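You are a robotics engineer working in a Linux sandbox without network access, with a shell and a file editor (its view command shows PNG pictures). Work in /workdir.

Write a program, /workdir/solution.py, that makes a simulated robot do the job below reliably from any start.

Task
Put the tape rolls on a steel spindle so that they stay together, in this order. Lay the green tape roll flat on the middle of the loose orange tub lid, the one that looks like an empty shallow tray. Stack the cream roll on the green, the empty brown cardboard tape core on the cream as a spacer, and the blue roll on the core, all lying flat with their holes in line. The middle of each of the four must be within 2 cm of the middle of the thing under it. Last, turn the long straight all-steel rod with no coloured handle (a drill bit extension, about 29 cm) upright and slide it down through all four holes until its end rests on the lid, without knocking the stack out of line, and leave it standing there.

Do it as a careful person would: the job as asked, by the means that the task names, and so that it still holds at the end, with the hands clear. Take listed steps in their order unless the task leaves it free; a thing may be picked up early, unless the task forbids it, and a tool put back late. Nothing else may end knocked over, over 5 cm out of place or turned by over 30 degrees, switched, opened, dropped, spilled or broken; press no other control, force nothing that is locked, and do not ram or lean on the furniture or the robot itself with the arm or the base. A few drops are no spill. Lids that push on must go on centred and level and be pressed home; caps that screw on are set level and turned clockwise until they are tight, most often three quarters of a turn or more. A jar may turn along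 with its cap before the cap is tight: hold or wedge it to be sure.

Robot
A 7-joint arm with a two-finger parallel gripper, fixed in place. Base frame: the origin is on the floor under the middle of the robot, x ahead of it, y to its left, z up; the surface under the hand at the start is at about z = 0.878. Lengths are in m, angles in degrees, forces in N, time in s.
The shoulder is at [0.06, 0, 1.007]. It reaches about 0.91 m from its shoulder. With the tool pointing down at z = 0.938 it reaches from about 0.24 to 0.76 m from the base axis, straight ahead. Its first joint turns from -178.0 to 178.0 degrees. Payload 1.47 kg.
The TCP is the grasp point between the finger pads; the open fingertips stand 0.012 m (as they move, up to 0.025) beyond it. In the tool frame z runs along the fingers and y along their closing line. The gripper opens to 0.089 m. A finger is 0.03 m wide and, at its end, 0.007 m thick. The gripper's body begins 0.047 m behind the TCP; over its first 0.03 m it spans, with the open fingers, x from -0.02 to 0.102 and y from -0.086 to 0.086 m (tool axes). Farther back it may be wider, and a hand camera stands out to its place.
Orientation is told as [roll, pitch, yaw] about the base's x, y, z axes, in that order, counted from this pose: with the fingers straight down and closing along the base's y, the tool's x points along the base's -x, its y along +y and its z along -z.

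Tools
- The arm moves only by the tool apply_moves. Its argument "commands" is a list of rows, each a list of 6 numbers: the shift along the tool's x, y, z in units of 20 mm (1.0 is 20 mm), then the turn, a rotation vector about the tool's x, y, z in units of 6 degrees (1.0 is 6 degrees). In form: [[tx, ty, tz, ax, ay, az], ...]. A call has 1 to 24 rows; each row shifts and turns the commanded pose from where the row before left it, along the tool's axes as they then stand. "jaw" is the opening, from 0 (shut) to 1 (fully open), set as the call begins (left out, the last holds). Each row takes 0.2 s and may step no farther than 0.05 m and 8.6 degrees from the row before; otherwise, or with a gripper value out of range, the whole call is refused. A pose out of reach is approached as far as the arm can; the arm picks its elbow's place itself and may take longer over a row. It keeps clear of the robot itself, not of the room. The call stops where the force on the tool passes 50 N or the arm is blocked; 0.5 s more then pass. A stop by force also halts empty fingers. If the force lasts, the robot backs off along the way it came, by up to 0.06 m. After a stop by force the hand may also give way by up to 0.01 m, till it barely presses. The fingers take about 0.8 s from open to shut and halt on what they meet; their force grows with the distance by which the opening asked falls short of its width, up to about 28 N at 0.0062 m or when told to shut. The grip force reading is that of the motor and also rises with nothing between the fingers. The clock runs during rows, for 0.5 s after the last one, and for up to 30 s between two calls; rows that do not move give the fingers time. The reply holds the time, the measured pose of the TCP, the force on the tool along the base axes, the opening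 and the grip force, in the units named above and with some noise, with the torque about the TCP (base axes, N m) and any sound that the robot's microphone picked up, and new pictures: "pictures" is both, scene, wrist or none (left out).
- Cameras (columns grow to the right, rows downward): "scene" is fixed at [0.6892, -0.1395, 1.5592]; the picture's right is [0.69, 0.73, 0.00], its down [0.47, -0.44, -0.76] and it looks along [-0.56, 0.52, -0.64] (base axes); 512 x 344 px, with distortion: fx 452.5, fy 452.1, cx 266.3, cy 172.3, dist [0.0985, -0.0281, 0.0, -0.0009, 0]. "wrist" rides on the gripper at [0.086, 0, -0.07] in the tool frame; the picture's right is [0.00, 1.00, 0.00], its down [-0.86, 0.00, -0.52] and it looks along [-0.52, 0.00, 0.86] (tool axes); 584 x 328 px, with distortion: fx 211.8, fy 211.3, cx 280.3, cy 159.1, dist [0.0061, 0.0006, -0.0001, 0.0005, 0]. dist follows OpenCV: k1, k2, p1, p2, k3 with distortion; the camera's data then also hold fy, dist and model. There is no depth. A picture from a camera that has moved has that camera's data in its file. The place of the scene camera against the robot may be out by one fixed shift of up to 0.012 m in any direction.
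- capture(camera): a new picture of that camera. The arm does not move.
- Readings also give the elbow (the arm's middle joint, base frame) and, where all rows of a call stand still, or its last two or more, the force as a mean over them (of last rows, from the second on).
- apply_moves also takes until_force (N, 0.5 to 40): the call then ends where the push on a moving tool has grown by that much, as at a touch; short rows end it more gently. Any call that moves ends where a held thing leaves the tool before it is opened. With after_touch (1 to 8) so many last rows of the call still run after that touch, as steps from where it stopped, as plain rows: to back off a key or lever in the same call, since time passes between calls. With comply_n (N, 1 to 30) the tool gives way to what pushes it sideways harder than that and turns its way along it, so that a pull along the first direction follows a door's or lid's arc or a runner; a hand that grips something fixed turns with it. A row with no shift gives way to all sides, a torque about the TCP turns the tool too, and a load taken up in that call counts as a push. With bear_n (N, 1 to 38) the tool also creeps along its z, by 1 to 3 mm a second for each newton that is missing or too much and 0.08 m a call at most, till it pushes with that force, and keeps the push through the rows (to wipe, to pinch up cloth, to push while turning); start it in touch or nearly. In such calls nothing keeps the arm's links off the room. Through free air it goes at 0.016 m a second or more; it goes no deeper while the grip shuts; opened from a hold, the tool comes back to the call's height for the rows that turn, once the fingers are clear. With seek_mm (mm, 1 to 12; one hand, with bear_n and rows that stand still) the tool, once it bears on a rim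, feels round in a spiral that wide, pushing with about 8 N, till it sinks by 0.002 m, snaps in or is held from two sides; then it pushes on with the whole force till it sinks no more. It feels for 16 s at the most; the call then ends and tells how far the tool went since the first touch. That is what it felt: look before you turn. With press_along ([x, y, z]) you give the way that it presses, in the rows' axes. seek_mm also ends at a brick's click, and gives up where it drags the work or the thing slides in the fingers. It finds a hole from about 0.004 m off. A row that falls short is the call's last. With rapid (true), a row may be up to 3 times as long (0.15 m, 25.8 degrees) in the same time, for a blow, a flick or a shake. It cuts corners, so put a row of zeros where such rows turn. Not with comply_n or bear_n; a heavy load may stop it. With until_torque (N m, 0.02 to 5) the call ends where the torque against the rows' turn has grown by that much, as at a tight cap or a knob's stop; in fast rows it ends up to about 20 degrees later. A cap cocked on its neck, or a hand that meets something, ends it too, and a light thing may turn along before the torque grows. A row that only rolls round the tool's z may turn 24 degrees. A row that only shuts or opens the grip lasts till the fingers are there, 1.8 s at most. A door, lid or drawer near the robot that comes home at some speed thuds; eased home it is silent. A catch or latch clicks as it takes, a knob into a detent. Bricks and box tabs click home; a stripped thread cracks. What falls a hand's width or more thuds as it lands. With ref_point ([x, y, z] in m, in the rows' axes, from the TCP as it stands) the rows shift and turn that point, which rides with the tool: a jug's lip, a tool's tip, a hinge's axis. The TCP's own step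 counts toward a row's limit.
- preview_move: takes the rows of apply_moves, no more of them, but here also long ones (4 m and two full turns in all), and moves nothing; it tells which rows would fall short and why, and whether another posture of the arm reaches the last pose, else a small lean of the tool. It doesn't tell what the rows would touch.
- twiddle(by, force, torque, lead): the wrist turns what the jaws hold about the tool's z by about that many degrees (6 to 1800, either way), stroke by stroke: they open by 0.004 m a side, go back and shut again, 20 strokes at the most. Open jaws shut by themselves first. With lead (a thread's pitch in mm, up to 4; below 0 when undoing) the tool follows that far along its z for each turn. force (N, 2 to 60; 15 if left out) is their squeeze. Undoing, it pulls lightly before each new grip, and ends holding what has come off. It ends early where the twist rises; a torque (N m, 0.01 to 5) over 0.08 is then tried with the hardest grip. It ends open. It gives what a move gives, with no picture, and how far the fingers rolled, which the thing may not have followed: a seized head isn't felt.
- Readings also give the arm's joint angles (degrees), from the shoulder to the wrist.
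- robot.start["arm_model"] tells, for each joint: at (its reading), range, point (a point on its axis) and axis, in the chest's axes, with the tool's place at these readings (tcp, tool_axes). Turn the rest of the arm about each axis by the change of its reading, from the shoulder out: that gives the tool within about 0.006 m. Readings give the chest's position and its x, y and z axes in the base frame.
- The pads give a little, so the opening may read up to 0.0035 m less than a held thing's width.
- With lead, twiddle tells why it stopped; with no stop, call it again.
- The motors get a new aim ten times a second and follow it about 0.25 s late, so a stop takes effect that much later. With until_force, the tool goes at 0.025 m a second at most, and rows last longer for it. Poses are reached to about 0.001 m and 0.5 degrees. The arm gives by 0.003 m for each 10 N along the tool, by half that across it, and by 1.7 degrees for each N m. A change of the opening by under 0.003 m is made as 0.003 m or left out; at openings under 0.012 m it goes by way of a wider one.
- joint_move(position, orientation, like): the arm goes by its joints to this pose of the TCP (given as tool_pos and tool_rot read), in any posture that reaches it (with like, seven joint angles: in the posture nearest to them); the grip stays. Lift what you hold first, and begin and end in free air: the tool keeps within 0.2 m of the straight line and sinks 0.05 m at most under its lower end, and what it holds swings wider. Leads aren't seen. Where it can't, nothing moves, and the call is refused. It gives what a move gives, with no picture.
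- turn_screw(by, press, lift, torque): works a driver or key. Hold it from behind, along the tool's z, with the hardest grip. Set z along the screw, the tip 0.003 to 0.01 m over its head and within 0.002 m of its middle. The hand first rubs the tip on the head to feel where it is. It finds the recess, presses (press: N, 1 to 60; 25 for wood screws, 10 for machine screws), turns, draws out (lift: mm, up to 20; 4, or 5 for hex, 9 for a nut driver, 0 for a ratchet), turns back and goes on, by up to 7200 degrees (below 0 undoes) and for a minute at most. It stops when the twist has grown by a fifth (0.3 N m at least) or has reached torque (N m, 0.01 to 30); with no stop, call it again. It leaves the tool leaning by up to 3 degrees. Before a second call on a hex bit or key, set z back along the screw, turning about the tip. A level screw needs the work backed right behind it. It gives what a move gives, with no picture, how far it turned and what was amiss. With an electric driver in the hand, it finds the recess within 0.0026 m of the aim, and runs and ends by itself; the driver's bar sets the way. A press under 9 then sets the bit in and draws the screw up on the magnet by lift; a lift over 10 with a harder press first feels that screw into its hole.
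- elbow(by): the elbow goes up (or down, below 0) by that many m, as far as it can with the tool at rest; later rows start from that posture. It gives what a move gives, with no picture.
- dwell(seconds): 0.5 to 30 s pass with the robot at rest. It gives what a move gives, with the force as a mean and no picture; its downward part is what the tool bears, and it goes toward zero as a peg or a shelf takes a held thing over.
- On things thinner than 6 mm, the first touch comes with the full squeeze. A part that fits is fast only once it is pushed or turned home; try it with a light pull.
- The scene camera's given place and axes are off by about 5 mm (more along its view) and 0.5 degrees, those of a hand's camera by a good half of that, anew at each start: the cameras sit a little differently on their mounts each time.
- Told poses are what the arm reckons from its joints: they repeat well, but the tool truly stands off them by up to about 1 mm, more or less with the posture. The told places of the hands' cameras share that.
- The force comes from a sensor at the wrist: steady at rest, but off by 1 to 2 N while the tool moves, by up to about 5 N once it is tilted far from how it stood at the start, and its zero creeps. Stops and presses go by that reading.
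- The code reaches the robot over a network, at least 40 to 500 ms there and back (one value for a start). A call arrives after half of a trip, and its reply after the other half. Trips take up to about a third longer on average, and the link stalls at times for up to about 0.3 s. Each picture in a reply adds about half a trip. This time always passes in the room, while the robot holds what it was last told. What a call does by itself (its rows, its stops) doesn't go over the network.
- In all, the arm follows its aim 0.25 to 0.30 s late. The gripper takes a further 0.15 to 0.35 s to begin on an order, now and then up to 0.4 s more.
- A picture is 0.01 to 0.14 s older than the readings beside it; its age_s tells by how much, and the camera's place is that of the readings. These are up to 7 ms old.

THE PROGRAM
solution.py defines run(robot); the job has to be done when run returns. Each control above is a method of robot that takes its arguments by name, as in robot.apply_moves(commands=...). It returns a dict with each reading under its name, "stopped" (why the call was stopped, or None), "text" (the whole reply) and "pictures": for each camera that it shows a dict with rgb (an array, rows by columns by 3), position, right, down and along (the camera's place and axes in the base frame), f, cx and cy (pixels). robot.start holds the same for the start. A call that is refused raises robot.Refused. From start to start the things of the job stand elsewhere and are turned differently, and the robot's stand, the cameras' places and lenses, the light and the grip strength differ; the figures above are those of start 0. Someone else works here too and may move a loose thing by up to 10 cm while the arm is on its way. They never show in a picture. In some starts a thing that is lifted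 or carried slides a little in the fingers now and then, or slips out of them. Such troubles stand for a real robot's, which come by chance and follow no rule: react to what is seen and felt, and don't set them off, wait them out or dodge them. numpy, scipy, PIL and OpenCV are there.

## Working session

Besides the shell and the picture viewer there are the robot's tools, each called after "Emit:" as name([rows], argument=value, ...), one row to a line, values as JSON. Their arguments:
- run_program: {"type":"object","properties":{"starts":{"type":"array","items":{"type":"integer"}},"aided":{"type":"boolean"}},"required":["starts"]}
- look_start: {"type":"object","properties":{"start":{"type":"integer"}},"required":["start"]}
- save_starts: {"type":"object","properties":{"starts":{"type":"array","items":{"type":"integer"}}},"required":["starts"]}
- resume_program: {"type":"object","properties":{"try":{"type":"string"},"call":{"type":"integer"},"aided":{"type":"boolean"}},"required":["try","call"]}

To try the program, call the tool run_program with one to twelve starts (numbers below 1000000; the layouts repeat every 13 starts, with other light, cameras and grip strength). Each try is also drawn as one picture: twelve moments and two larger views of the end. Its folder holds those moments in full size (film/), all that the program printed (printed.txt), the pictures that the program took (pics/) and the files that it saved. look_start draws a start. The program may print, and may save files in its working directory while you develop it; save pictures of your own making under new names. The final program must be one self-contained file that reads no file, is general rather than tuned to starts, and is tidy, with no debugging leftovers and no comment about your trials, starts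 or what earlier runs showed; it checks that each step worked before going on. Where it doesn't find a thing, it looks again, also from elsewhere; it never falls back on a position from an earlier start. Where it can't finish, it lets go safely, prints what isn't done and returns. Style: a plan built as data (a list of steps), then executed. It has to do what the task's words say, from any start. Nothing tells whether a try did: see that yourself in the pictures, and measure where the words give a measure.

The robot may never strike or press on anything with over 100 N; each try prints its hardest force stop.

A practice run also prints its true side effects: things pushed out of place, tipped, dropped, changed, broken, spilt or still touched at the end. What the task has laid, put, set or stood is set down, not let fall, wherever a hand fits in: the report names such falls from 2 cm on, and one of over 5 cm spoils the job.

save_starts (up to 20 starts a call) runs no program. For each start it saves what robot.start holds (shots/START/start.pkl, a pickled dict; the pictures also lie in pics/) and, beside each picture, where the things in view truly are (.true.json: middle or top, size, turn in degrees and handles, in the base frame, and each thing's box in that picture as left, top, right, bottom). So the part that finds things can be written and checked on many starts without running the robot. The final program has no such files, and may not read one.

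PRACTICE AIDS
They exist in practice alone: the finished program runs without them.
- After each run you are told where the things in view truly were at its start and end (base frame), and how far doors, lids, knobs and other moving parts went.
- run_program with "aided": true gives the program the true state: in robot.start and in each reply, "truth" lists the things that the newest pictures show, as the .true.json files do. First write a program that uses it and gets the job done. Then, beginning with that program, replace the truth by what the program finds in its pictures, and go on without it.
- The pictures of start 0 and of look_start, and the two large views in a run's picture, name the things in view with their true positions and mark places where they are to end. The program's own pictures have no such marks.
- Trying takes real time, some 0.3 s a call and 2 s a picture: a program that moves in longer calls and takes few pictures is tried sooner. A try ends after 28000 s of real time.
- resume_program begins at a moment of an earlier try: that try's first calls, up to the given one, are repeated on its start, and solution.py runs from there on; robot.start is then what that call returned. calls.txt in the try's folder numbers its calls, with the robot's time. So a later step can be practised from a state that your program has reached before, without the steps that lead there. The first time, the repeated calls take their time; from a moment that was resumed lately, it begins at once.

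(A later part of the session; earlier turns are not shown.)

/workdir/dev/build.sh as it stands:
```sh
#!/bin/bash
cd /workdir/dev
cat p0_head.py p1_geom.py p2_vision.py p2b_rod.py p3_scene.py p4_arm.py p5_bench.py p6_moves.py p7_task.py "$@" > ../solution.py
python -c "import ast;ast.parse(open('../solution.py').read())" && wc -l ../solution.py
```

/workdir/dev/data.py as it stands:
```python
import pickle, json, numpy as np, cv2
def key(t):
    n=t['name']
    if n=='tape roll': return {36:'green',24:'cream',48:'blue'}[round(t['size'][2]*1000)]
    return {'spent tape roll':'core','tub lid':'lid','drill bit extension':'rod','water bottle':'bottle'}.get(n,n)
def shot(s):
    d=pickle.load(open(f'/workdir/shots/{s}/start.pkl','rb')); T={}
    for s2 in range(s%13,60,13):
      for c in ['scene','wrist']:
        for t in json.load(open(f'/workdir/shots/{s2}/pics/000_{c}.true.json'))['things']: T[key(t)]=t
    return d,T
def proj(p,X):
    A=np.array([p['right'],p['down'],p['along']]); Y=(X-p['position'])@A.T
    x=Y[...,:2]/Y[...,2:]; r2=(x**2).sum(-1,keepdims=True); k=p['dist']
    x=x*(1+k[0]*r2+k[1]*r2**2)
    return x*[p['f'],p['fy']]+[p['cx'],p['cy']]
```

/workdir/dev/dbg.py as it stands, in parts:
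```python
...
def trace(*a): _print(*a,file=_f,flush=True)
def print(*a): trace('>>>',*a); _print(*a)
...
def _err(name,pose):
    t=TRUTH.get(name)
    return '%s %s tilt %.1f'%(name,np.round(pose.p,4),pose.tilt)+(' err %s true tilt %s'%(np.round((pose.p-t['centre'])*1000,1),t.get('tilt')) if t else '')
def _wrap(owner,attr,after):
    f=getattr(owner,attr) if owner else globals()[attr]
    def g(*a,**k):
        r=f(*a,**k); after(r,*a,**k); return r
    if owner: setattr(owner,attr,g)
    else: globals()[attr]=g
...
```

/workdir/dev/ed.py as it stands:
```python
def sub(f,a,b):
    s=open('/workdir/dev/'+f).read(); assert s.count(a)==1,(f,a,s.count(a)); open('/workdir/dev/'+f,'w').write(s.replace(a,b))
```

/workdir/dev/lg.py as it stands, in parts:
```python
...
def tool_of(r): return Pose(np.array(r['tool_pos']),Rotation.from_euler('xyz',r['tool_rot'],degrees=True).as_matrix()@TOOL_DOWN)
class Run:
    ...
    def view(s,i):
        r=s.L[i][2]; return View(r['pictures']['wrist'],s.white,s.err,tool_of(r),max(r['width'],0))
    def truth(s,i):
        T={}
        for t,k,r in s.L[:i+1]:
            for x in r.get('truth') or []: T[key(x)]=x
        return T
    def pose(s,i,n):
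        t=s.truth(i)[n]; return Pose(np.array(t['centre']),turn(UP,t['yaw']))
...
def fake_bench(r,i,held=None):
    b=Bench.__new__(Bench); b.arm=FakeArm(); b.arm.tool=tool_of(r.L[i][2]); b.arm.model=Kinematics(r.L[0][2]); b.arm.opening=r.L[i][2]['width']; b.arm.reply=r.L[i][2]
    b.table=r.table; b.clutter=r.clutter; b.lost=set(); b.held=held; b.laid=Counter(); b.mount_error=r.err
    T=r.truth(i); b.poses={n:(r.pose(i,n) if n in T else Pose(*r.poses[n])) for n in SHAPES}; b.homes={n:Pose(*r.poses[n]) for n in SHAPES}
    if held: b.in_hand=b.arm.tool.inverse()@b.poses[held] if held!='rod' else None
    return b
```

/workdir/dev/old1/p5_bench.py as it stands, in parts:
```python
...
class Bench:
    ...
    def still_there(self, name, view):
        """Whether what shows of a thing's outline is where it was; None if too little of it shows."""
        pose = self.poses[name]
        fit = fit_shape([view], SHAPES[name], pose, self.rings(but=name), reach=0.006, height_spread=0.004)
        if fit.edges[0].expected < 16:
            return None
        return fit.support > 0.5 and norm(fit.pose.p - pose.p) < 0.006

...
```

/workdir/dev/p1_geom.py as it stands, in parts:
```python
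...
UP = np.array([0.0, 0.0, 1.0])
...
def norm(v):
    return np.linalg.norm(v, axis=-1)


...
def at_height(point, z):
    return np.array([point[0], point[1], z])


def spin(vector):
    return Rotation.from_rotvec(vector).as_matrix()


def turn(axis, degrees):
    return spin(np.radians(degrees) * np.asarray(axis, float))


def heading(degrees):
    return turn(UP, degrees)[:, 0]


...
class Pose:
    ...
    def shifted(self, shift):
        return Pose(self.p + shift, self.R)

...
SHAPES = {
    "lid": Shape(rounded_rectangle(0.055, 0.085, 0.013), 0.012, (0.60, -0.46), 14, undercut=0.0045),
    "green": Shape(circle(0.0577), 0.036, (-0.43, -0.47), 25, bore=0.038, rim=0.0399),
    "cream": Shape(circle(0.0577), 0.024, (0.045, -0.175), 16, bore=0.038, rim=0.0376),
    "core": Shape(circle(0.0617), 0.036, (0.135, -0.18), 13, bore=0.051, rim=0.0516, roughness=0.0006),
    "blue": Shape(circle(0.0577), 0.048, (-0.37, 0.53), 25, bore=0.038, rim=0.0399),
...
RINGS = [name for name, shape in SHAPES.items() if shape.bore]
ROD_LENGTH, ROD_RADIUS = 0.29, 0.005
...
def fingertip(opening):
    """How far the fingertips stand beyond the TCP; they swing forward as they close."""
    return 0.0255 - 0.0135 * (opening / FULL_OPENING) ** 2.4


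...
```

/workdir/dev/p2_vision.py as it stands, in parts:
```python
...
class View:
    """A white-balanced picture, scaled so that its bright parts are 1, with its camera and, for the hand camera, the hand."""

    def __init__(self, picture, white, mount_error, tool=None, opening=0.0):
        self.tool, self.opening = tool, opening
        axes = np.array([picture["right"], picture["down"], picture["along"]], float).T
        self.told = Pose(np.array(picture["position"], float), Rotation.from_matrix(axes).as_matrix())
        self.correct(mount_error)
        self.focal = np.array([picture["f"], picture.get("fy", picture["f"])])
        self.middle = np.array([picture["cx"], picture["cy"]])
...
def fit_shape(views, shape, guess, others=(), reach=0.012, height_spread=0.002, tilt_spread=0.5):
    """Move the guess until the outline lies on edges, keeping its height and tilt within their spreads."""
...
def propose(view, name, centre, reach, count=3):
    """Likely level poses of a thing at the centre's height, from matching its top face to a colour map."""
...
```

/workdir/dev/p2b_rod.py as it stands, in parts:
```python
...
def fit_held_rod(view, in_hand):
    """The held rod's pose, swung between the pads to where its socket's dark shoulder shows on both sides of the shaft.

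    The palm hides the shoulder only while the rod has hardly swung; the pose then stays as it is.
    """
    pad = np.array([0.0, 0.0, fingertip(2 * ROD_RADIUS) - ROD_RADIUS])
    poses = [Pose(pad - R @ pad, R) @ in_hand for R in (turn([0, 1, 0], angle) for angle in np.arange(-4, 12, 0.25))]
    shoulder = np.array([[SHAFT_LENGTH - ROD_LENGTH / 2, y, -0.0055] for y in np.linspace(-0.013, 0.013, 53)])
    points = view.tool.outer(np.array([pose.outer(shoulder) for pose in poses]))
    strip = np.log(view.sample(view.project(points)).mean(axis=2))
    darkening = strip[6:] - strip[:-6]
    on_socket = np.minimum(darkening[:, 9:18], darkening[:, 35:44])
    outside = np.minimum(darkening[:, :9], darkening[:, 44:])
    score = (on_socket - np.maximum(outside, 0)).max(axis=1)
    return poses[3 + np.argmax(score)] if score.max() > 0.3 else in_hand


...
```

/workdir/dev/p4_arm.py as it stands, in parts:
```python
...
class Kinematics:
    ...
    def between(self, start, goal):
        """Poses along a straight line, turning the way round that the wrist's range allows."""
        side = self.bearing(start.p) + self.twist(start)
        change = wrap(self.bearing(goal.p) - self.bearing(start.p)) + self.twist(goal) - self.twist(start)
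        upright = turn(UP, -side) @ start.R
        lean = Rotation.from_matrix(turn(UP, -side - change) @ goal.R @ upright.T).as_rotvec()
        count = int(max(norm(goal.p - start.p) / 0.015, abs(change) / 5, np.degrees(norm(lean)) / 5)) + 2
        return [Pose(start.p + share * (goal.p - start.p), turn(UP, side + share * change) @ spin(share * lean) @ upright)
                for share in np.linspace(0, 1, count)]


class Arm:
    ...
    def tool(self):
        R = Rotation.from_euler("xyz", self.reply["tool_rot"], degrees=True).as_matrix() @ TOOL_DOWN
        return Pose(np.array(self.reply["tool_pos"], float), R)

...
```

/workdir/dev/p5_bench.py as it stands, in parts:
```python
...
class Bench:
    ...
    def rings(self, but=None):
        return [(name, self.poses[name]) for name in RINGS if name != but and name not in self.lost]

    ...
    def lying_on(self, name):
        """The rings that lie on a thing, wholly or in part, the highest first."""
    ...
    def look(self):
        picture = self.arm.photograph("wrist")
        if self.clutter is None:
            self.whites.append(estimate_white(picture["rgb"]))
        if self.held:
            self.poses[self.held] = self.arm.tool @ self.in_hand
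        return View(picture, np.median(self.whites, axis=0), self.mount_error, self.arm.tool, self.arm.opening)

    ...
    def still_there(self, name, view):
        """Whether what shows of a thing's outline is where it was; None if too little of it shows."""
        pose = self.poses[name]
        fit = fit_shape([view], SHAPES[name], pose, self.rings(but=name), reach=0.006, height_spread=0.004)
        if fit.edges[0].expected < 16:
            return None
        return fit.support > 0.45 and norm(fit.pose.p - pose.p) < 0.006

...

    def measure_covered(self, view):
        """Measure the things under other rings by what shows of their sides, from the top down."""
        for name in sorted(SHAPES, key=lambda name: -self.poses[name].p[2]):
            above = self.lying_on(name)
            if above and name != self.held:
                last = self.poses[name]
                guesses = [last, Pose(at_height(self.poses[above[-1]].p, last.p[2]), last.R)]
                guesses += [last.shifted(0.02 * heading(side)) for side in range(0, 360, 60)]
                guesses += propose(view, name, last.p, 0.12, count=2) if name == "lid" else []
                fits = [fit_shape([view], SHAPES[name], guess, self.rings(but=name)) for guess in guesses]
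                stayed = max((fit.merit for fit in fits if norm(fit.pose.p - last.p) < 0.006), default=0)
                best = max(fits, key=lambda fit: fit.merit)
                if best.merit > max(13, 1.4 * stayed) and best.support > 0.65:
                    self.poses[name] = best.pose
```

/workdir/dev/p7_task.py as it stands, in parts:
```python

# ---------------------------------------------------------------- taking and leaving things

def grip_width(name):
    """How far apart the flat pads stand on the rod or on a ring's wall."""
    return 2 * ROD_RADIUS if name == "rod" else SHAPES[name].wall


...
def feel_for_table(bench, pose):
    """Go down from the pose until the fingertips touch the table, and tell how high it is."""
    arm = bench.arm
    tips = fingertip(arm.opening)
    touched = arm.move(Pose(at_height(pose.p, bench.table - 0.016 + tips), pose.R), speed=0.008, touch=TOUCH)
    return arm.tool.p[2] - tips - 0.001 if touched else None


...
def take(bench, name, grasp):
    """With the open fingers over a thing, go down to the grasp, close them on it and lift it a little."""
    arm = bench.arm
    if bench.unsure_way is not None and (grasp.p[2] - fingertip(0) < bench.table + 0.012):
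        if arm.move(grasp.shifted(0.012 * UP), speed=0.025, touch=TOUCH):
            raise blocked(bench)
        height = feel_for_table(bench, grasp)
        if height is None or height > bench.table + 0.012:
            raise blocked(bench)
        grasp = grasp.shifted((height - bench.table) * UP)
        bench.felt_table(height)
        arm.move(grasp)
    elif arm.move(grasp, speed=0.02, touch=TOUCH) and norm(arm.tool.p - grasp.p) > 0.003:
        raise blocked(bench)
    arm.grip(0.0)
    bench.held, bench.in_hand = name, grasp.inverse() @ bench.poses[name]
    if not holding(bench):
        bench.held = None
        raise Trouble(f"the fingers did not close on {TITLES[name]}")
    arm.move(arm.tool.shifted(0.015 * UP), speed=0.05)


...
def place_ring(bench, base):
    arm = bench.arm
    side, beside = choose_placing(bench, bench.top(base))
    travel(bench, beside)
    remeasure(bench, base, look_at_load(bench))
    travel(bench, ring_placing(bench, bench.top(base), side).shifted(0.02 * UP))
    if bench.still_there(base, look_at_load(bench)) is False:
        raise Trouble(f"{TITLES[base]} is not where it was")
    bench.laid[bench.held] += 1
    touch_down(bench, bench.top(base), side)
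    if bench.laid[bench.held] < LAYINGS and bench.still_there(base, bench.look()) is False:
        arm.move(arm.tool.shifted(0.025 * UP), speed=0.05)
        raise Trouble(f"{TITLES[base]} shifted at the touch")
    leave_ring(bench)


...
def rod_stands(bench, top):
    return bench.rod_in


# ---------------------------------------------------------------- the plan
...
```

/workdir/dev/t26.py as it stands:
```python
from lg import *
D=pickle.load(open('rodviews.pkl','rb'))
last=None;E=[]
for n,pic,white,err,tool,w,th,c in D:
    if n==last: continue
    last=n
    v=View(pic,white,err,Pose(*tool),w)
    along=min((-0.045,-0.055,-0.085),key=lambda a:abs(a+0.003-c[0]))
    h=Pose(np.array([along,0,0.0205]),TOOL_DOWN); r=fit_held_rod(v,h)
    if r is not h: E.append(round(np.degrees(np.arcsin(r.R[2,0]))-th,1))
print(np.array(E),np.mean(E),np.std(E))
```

```bash
cd /workdir/dev; cat > t27.py <<'E'
from lg import *
base_of={'green':'lid','cream':'green','core':'cream','blue':'core'}
def ratio(b,name,view,last):
    guesses=[last]+[last.shifted(0.02*heading(side)) for side in range(0,360,60)]
    fits=[fit_shape([view],SHAPES[name],g,b.rings(but=name)) for g in guesses]
    stayed=max((f.merit for f in fits if norm(f.pose.p-last.p)<0.006),default=0)
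    moved=max((f.merit for f in fits if norm(f.pose.p-last.p)>=0.006),default=0)
    return moved/(stayed+1)
for d in sorted(glob.glob('/workdir/runs/01[89]*')):
    r=Run(d.split('/')[-1])
    idx=[i for i in r.looks if r.L[i][0].endswith('place_ring/look')]
    for i in idx:
        T=r.truth(i); tool=tool_of(r.L[i][2])
        held=min(RINGS,key=lambda n:norm(np.array(T[n]['centre'])-tool.p) if n in T else 9)
        base=base_of[held]; v=r.view(i); b=fake_bench(r,i,held)
        if base!='cream' and d[-1] not in '34': continue
        out=[]
        for dist in (0,0.012,0.025):
            s=[ratio(b,base,v,b.poses[base].shifted(dist*heading(a))) for a in (range(10,360,60) if dist else [0])]
            out.append(np.round(np.sort(s)[:4],1).tolist())
        print(d[-11:],base,out)
E
python t27.py
```

```text
018_start33 lid [[0.4], [38.1, 38.1, 38.1, 38.1], [7.6, 38.1, 38.1, 38.1]]
018_start33 lid [[0.4], [2.6, 38.1, 38.1, 38.1], [38.1, 38.1, 38.1, 38.1]]
018_start33 green [[0.0], [13.1, 13.1, 13.1, 13.1], [4.5, 13.1, 13.1, 13.1]]
018_start33 cream [[0.3], [2.8, 2.9, 19.4, 19.4], [1.7, 2.7, 19.4, 19.4]]
018_start33 core [[0.7], [1.4, 23.1, 23.1, 23.1], [3.6, 18.9, 20.6, 22.3]]
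018_start34 lid [[0.4], [38.0, 38.0, 38.0, 38.0], [30.4, 30.4, 30.4, 38.0]]
018_start34 green [[0.0], [14.2, 14.2, 14.2, 14.2], [14.2, 14.2, 14.2, 14.2]]
018_start34 cream [[0.6], [15.2, 15.2, 15.5, 16.0], [3.1, 5.3, 9.4, 10.4]]
018_start34 core [[0.5], [1.5, 2.3, 22.2, 22.2], [6.2, 22.2, 22.2, 22.2]]
018_start35 cream [[0.3], [3.3, 5.1, 12.4, 21.0], [4.7, 5.1, 15.3, 21.0]]
018_start36 cream [[0.1], [2.9, 4.0, 15.3, 15.3], [1.4, 4.3, 15.3, 15.3]]
018_start37 cream [[0.5], [1.1, 1.4, 3.3, 13.0], [2.6, 2.6, 3.8, 10.8]]
018_start38 cream [[18.0], [0.6, 15.6, 15.6, 15.6], [7.4, 15.1, 15.6, 15.6]]
019_start33 lid [[0.3], [40.1, 40.1, 40.1, 40.1], [8.0, 38.2, 40.1, 40.1]]
019_start33 lid [[0.5], [2.1, 3.8, 39.0, 39.0], [6.4, 39.0, 39.0, 39.0]]
019_start33 green [[0.0], [12.7, 12.7, 12.7, 12.7], [12.7, 12.7, 12.7, 12.7]]
019_start33 cream [[0.5], [2.4, 5.8, 17.4, 17.4], [3.1, 17.4, 17.4, 17.4]]
019_start33 core [[0.6], [1.4, 2.9, 19.9, 19.9], [5.4, 19.9, 19.9, 19.9]]
019_start36 cream [[0.4], [10.6, 10.6, 10.6, 10.6], [5.2, 10.6, 10.6, 10.6]]
019_start36 cream [[0.4], [3.2, 4.3, 15.3, 15.3], [3.9, 4.2, 4.6, 13.3]]
019_start37 cream [[0.5], [1.2, 2.0, 2.7, 18.7], [2.0, 2.7, 4.0, 5.4]]
019_start38 cream [[0.5], [1.1, 1.6, 2.6, 7.7], [1.4, 7.7, 7.7, 7.7]]
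019_start38 cream [[0.4], [15.8, 15.8, 15.8, 16.8], [1.9, 5.0, 5.7, 15.8]]
```

```bash
cd /workdir/dev; python - <<'E'
from ed import sub
sub('p5_bench.py','return fit.support > 0.45 and norm','return fit.support > 0.5 and norm')
s=open('p5_bench.py').read()
i=s.index('    def measure_covered(')
s=s[:i]+'''    def seen_elsewhere(self, name, view, guesses=()):
        """The fit of a partly hidden thing at another place, if that is clearly better than at its own; else None."""
        last = self.poses[name]
        guesses = [last, *guesses, *(last.shifted(0.02 * heading(side)) for side in range(0, 360, 60))]
        fits = [fit_shape([view], SHAPES[name], guess, self.rings(but=name)) for guess in guesses]
        stayed = max((fit.merit for fit in fits if norm(fit.pose.p - last.p) < 0.006), default=0)
        best = max(fits, key=lambda fit: fit.merit)
        return best if best.merit > 1.4 * stayed else None

    def measure_covered(self, view):
        """Measure the things under other rings by what shows of their sides, from the top down."""
        for name in sorted(SHAPES, key=lambda name: -self.poses[name].p[2]):
            above = self.lying_on(name)
            if above and name != self.held:
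                last = self.poses[name]
                guesses = [Pose(at_height(self.poses[above[-1]].p, last.p[2]), last.R)]
                guesses += propose(view, name, last.p, 0.12, count=2) if name == "lid" else []
                fit = self.seen_elsewhere(name, view, guesses)
                if fit and fit.merit > 13 and fit.support > 0.65:
                    self.poses[name] = fit.pose
'''
open('p5_bench.py','w').write(s)
sub('p7_task.py','bench.still_there(base, bench.look()) is False:\n        arm.move','bench.seen_elsewhere(base, bench.look()):\n        arm.move')
sub('p2b_rod.py','pad = np.array([0.0, 0.0, fingertip(2 * ROD_RADIUS) - ROD_RADIUS])','pad = np.array([-0.01, 0.0, fingertip(2 * ROD_RADIUS) - ROD_RADIUS])')
open('dbg.py','a').write('''_wrap(Bench,'seen_elsewhere',lambda r,b,n,*a: r and trace('     elsewhere',_err(n,r.pose),round(r.support,2),r.count))\n''')
E
python t26.py; ./build.sh dbg.py; awk 'length>120{print FILENAME":"FNR": "length}' p*.py; python -m pyflakes --version; python -m pycodestyle --version
```

```text
[-0.2 -0.4  0.1 -0.7  0.  -1.2  0.1 -0.5 -0.8 -1.  -0.1 -0.  -0.6 -0.2  0.1  0.1  0.6  0.5 -0.2  0.5 -0.5 -0.2  0.  -0.3 -0.5 -1.9] -0.28076923076923077 0.5392439370717478
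1766 ../solution.py
p2_vision.py:16: 126
p4_arm.py:68: 122
python3.13: No module named pyflakes
python3.13: No module named pycodestyle
```

```bash
cd /workdir/runs; grep -H -A0 "calibrate\|     table" 01[89]*/trace.txt 011*/trace.txt | cut -c1-140
```

```text
018_start33/trace.txt:     calibrate [-0.0004 -0.0014 -0.0003 -0.0017 -0.0005 -0.0028] 0.8976646807618359
--
018_start33/trace.txt:     table 0.8972758138958427 [-0.0004 -0.0015  0.0001 -0.0017 -0.0005 -0.0028]
--
018_start34/trace.txt:     calibrate [ 0.0007  0.0022  0.001  -0.0054  0.0029 -0.0004] 0.8967291622182479
--
018_start34/trace.txt:     table 0.8978905046863117 [ 0.0007  0.0026 -0.0001 -0.0054  0.0029 -0.0004]
--
018_start35/trace.txt:     calibrate [-0.0012  0.0028  0.0006 -0.0033  0.0008  0.001 ] 0.8992770333693205
--
018_start35/trace.txt:     table 0.8978259403312897 [-0.0012  0.0024  0.002  -0.0033  0.0008  0.001 ]
--
018_start36/trace.txt:     calibrate [ 0.0018 -0.002  -0.0008 -0.0018  0.0029  0.0027] 0.8967158076231051
--
018_start36/trace.txt:     table 0.8976263633776639 [ 0.0018 -0.0018 -0.0017 -0.0018  0.0029  0.0027]
--
018_start37/trace.txt:     calibrate [ 0.0021  0.002   0.0006 -0.0052  0.0002  0.0036] 0.8955482246207699
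--
018_start37/trace.txt:     table 0.8977518923982061 [ 0.0021  0.0027 -0.0016 -0.0052  0.0002  0.0036]
--
018_start38/trace.txt:     calibrate [-0.001  -0.0028 -0.0011 -0.0027 -0.0047 -0.0012] 0.8891880595958013
--
018_start38/trace.txt:     table 0.8973758138958426 [-0.001  -0.0004 -0.0089 -0.0027 -0.0047 -0.0012]
--
019_start33/trace.txt:     calibrate [-0.0003 -0.0014 -0.0004 -0.0021 -0.0007 -0.0011] 0.8978615853060556
--
019_start33/trace.txt:     table 0.8977758138958427 [-0.0003 -0.0015 -0.0004 -0.0021 -0.0007 -0.0011]
--
019_start36/trace.txt:     calibrate [ 0.0018 -0.0018 -0.0009 -0.0015  0.0028  0.0026] 0.8967755113048275
--
019_start36/trace.txt:     table 0.8977263633776639 [ 0.0018 -0.0015 -0.0018 -0.0015  0.0028  0.0026]
--
019_start37/trace.txt:     calibrate [ 0.0023  0.0021  0.0001 -0.0052  0.      0.0033] 0.8961394822295737
--
019_start37/trace.txt:     table 0.8977518923982061 [ 0.0023  0.0025 -0.0015 -0.0052  0.      0.0033]
--
019_start38/trace.txt:     calibrate [-0.0014 -0.0028 -0.0003 -0.0026 -0.0038 -0.004 ] 0.8889410046278947
--
019_start38/trace.txt:     table 0.8971758138958427 [-0.0014 -0.0005 -0.0082 -0.0026 -0.0038 -0.004 ]
--
011_start16/trace.txt:     calibrate [ 0.0014 -0.0027 -0.001  -0.0061 -0.0041  0.0005] 0.8958784008877817
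--
011_start16/trace.txt:     table 0.8977391066642972 [ 0.0014 -0.0022 -0.0028 -0.0061 -0.0041  0.0005]
--
011_start17/trace.txt:     calibrate [ 0.0016 -0.001  -0.0002 -0.0035 -0.      0.0008] 0.8944227859814913
--
011_start17/trace.txt:     table 0.897551892398206 [ 0.0016 -0.0001 -0.0032 -0.0035 -0.      0.0008]
--
011_start18/trace.txt:     calibrate [ 0.0018  0.0005  0.0001 -0.0045  0.0036  0.0025] 0.894191935667655
--
011_start18/trace.txt:     table 0.8971263633776638 [ 0.0018  0.0013 -0.0027 -0.0045  0.0036  0.0025]
--
011_start19/trace.txt:     calibrate [-0.0023  0.0025  0.001  -0.0033 -0.0003 -0.0002] 0.8997208379035729
--
011_start19/trace.txt:     table 0.89768838779754 [-0.0023  0.0019  0.003  -0.0033 -0.0003 -0.0002]
--
011_start20/trace.txt:     calibrate [-0.0009  0.0018  0.0007  0.0004  0.0055 -0.0032] 0.9015950639767992
--
011_start20/trace.txt:     table 0.8971647206196915 [-0.0009  0.0006  0.005   0.0004  0.0055 -0.0032]
--
011_start21/trace.txt:     calibrate [-0.0002  0.0011 -0.      0.0038 -0.0033 -0.0007] 0.8984276716657174
--
011_start21/trace.txt:     table 0.8973263633776638 [-0.0002  0.0008  0.001   0.0038 -0.0033 -0.0007]
--
011_start22/trace.txt:     calibrate [ 0.0023  0.0006 -0.0007  0.0007  0.0005 -0.    ] 0.8972003000178278
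--
011_start22/trace.txt:     table 0.8980136624979471 [ 0.0023  0.0008 -0.0015  0.0007  0.0005 -0.    ]
--
011_start23/trace.txt:     calibrate [ 0.0001 -0.0007 -0.0002 -0.0035 -0.0039 -0.0064] 0.8898709377998639
--
011_start23/trace.txt:     table 0.8978259403312897 [ 0.      0.0015 -0.0078 -0.0035 -0.0039 -0.0064]
```

```bash
cd /workdir/runs; python - <<'E'
import glob,numpy as np
E={}
for f in sorted(glob.glob('*/trace.txt')):
    c=[l for l in open(f) if l.startswith('     calibrate')]
    if c: E[int(f.split('start')[1].split('/')[0])]=round((float(c[0].split()[-1])-0.8975)*1000,1)
print(E); v=np.array(list(E.values())); print(v.mean(),v.std(),np.sort(v))
E
grep -n "felt_table\|unsure_way\|feel_for_table" ../dev/p*.py
```

```text
{0: -0.6, 1: 0.9, 2: -0.3, 3: -3.2, 4: -4.1, 5: -5.9, 6: -1.7, 7: -1.6, 8: 0.9, 10: -4.8, 11: -4.4, 12: -2.7, 13: -0.3, 14: -2.3, 15: -5.4, 9: 6.9, 16: -1.6, 17: -3.1, 18: -3.3, 19: 2.2, 20: 4.1, 21: 0.9, 22: -0.3, 23: -7.6, 24: -1.0, 25: 1.7, 26: -1.4, 27: 7.3, 28: -1.4, 29: 4.0, 30: -1.6, 31: -3.1, 32: -0.4, 33: 0.4, 34: -0.8, 35: 1.8, 36: -0.7, 37: -1.4, 38: -8.6}
-1.0897435897435896 3.3133602799137605 [-8.6 -7.6 -5.9 -5.4 -4.8 -4.4 -4.1 -3.3 -3.2 -3.1 -3.1 -2.7 -2.3 -1.7
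 -1.6 -1.6 -1.6 -1.4 -1.4 -1.4 -1.  -0.8 -0.7 -0.6 -0.4 -0.3 -0.3 -0.3
  0.4  0.9  0.9  0.9  1.7  1.8  2.2  4.   4.1  6.9  7.3]
../dev/p5_bench.py:17:        self.unsure_way = None    # the way in which pictures tell the camera's place badly, until a touch has told it
../dev/p5_bench.py:60:    def felt_table(self, height):
../dev/p5_bench.py:66:        self.mount_error[:3] += rise * self.unsure_way
../dev/p5_bench.py:67:        self.unsure_way = None
../dev/p6_moves.py:141:    bench.unsure_way = UP @ stations[0][0].camera.R
../dev/p7_task.py:18:def feel_for_table(bench, pose):
../dev/p7_task.py:37:    if bench.unsure_way is not None and (grasp.p[2] - fingertip(0) < bench.table + 0.012):
../dev/p7_task.py:40:        height = feel_for_table(bench, grasp)
../dev/p7_task.py:44:        bench.felt_table(height)
../dev/p7_task.py:289:    height = feel_for_table(bench, grasp)
```

```bash
cd /workdir/dev; python - <<'E'
from ed import sub
sub('p7_task.py','bench.table - 0.016 + tips','bench.table - TABLE_DOUBT + tips')
sub('p7_task.py','height > bench.table + 0.012:','height > bench.table + TABLE_DOUBT:')
sub('p7_task.py','''taking and leaving things

''','''taking and leaving things

TABLE_DOUBT = 0.016           # how far the table's height may be from what pictures alone tell


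''')
sub('p2_vision.py','''"""A white-balanced picture, scaled so that its bright parts are 1, with its camera and, for the hand camera, the hand."""''','''"""A white-balanced picture whose bright parts are 1, with its camera and, for the hand camera, the hand."""''')
sub('p4_arm.py','''        return [Pose(start.p + share * (goal.p - start.p), turn(UP, side + share * change) @ spin(share * lean) @ upright)
                for share''','''        return [Pose(start.p + share * (goal.p - start.p),
                     turn(UP, side + share * change) @ spin(share * lean) @ upright)
                for share''')
import glob
for f in glob.glob('p[0-9]*.py'):
    s=open(f).read().strip('\n')+'\n'; open(f,'w').write(s)
open('build.sh','w').write('''#!/bin/bash
cd /workdir/dev
python - "$@" <<'P'
import sys,ast
parts=[open(f).read() for f in 'p0_head.py p1_geom.py p2_vision.py p2b_rod.py p3_scene.py p4_arm.py p5_bench.py p6_moves.py p7_task.py'.split()+sys.argv[1:]]
s='\\n\\n'.join(parts); ast.parse(s); open('../solution.py','w').write(s); print(s.count('\\n'),'lines')
P
''')
E
./build.sh; python - <<'E'
import ast,re,collections
s=open('/workdir/solution.py').read(); t=ast.parse(s)
words=collections.Counter(re.findall(r'\w+',s))
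for n in ast.walk(t):
    if isinstance(n,(ast.FunctionDef,ast.ClassDef)) and words[n.name]<2: print('unused',n.name)
    if isinstance(n,ast.FunctionDef):
        st={x.id for x in ast.walk(n) if isinstance(x,ast.Name) and isinstance(x.ctx,ast.Store)}|{a.arg for a in n.args.args}
        ld={x.id for x in ast.walk(n) if isinstance(x,ast.Name) and isinstance(x.ctx,ast.Load)}
        if st-ld-{'_'}: print(n.name,'unused local',st-ld)
for n in t.body:
    if isinstance(n,ast.Assign):
        for x in ast.walk(n):
            if isinstance(x,ast.Name) and isinstance(x.ctx,ast.Store) and words[x.id]<2: print('unused const',x.id)
    if isinstance(n,(ast.Import,ast.ImportFrom)):
        for a in n.names:
            if words[a.asname or a.name]<2: print('unused import',a.name)
print([i for i,l in enumerate(s.split('\n'),1) if len(l)>120 or l!=l.rstrip()], '\n\n\n\n' in s)
for a in set(re.findall(r'self\.(\w+)',s)):
    if len(re.findall(r'\.'+a+r'\b',s))<2: print('attr',a)
E
```

```text
1703 lines
rod_stands unused local {'top'}
unused __matmul__
[] False
attr guesses
attr pixels
attr forward
attr view
attr noise
attr rows
```

```bash
cd /workdir/dev; python - <<'E'
from ed import sub
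sub('p7_task.py','''    return bench.rod_in

''','''    return bench.rod_in and top not in bench.lost

''')
E
./build.sh dbg.py
```

```text
1774 lines
```

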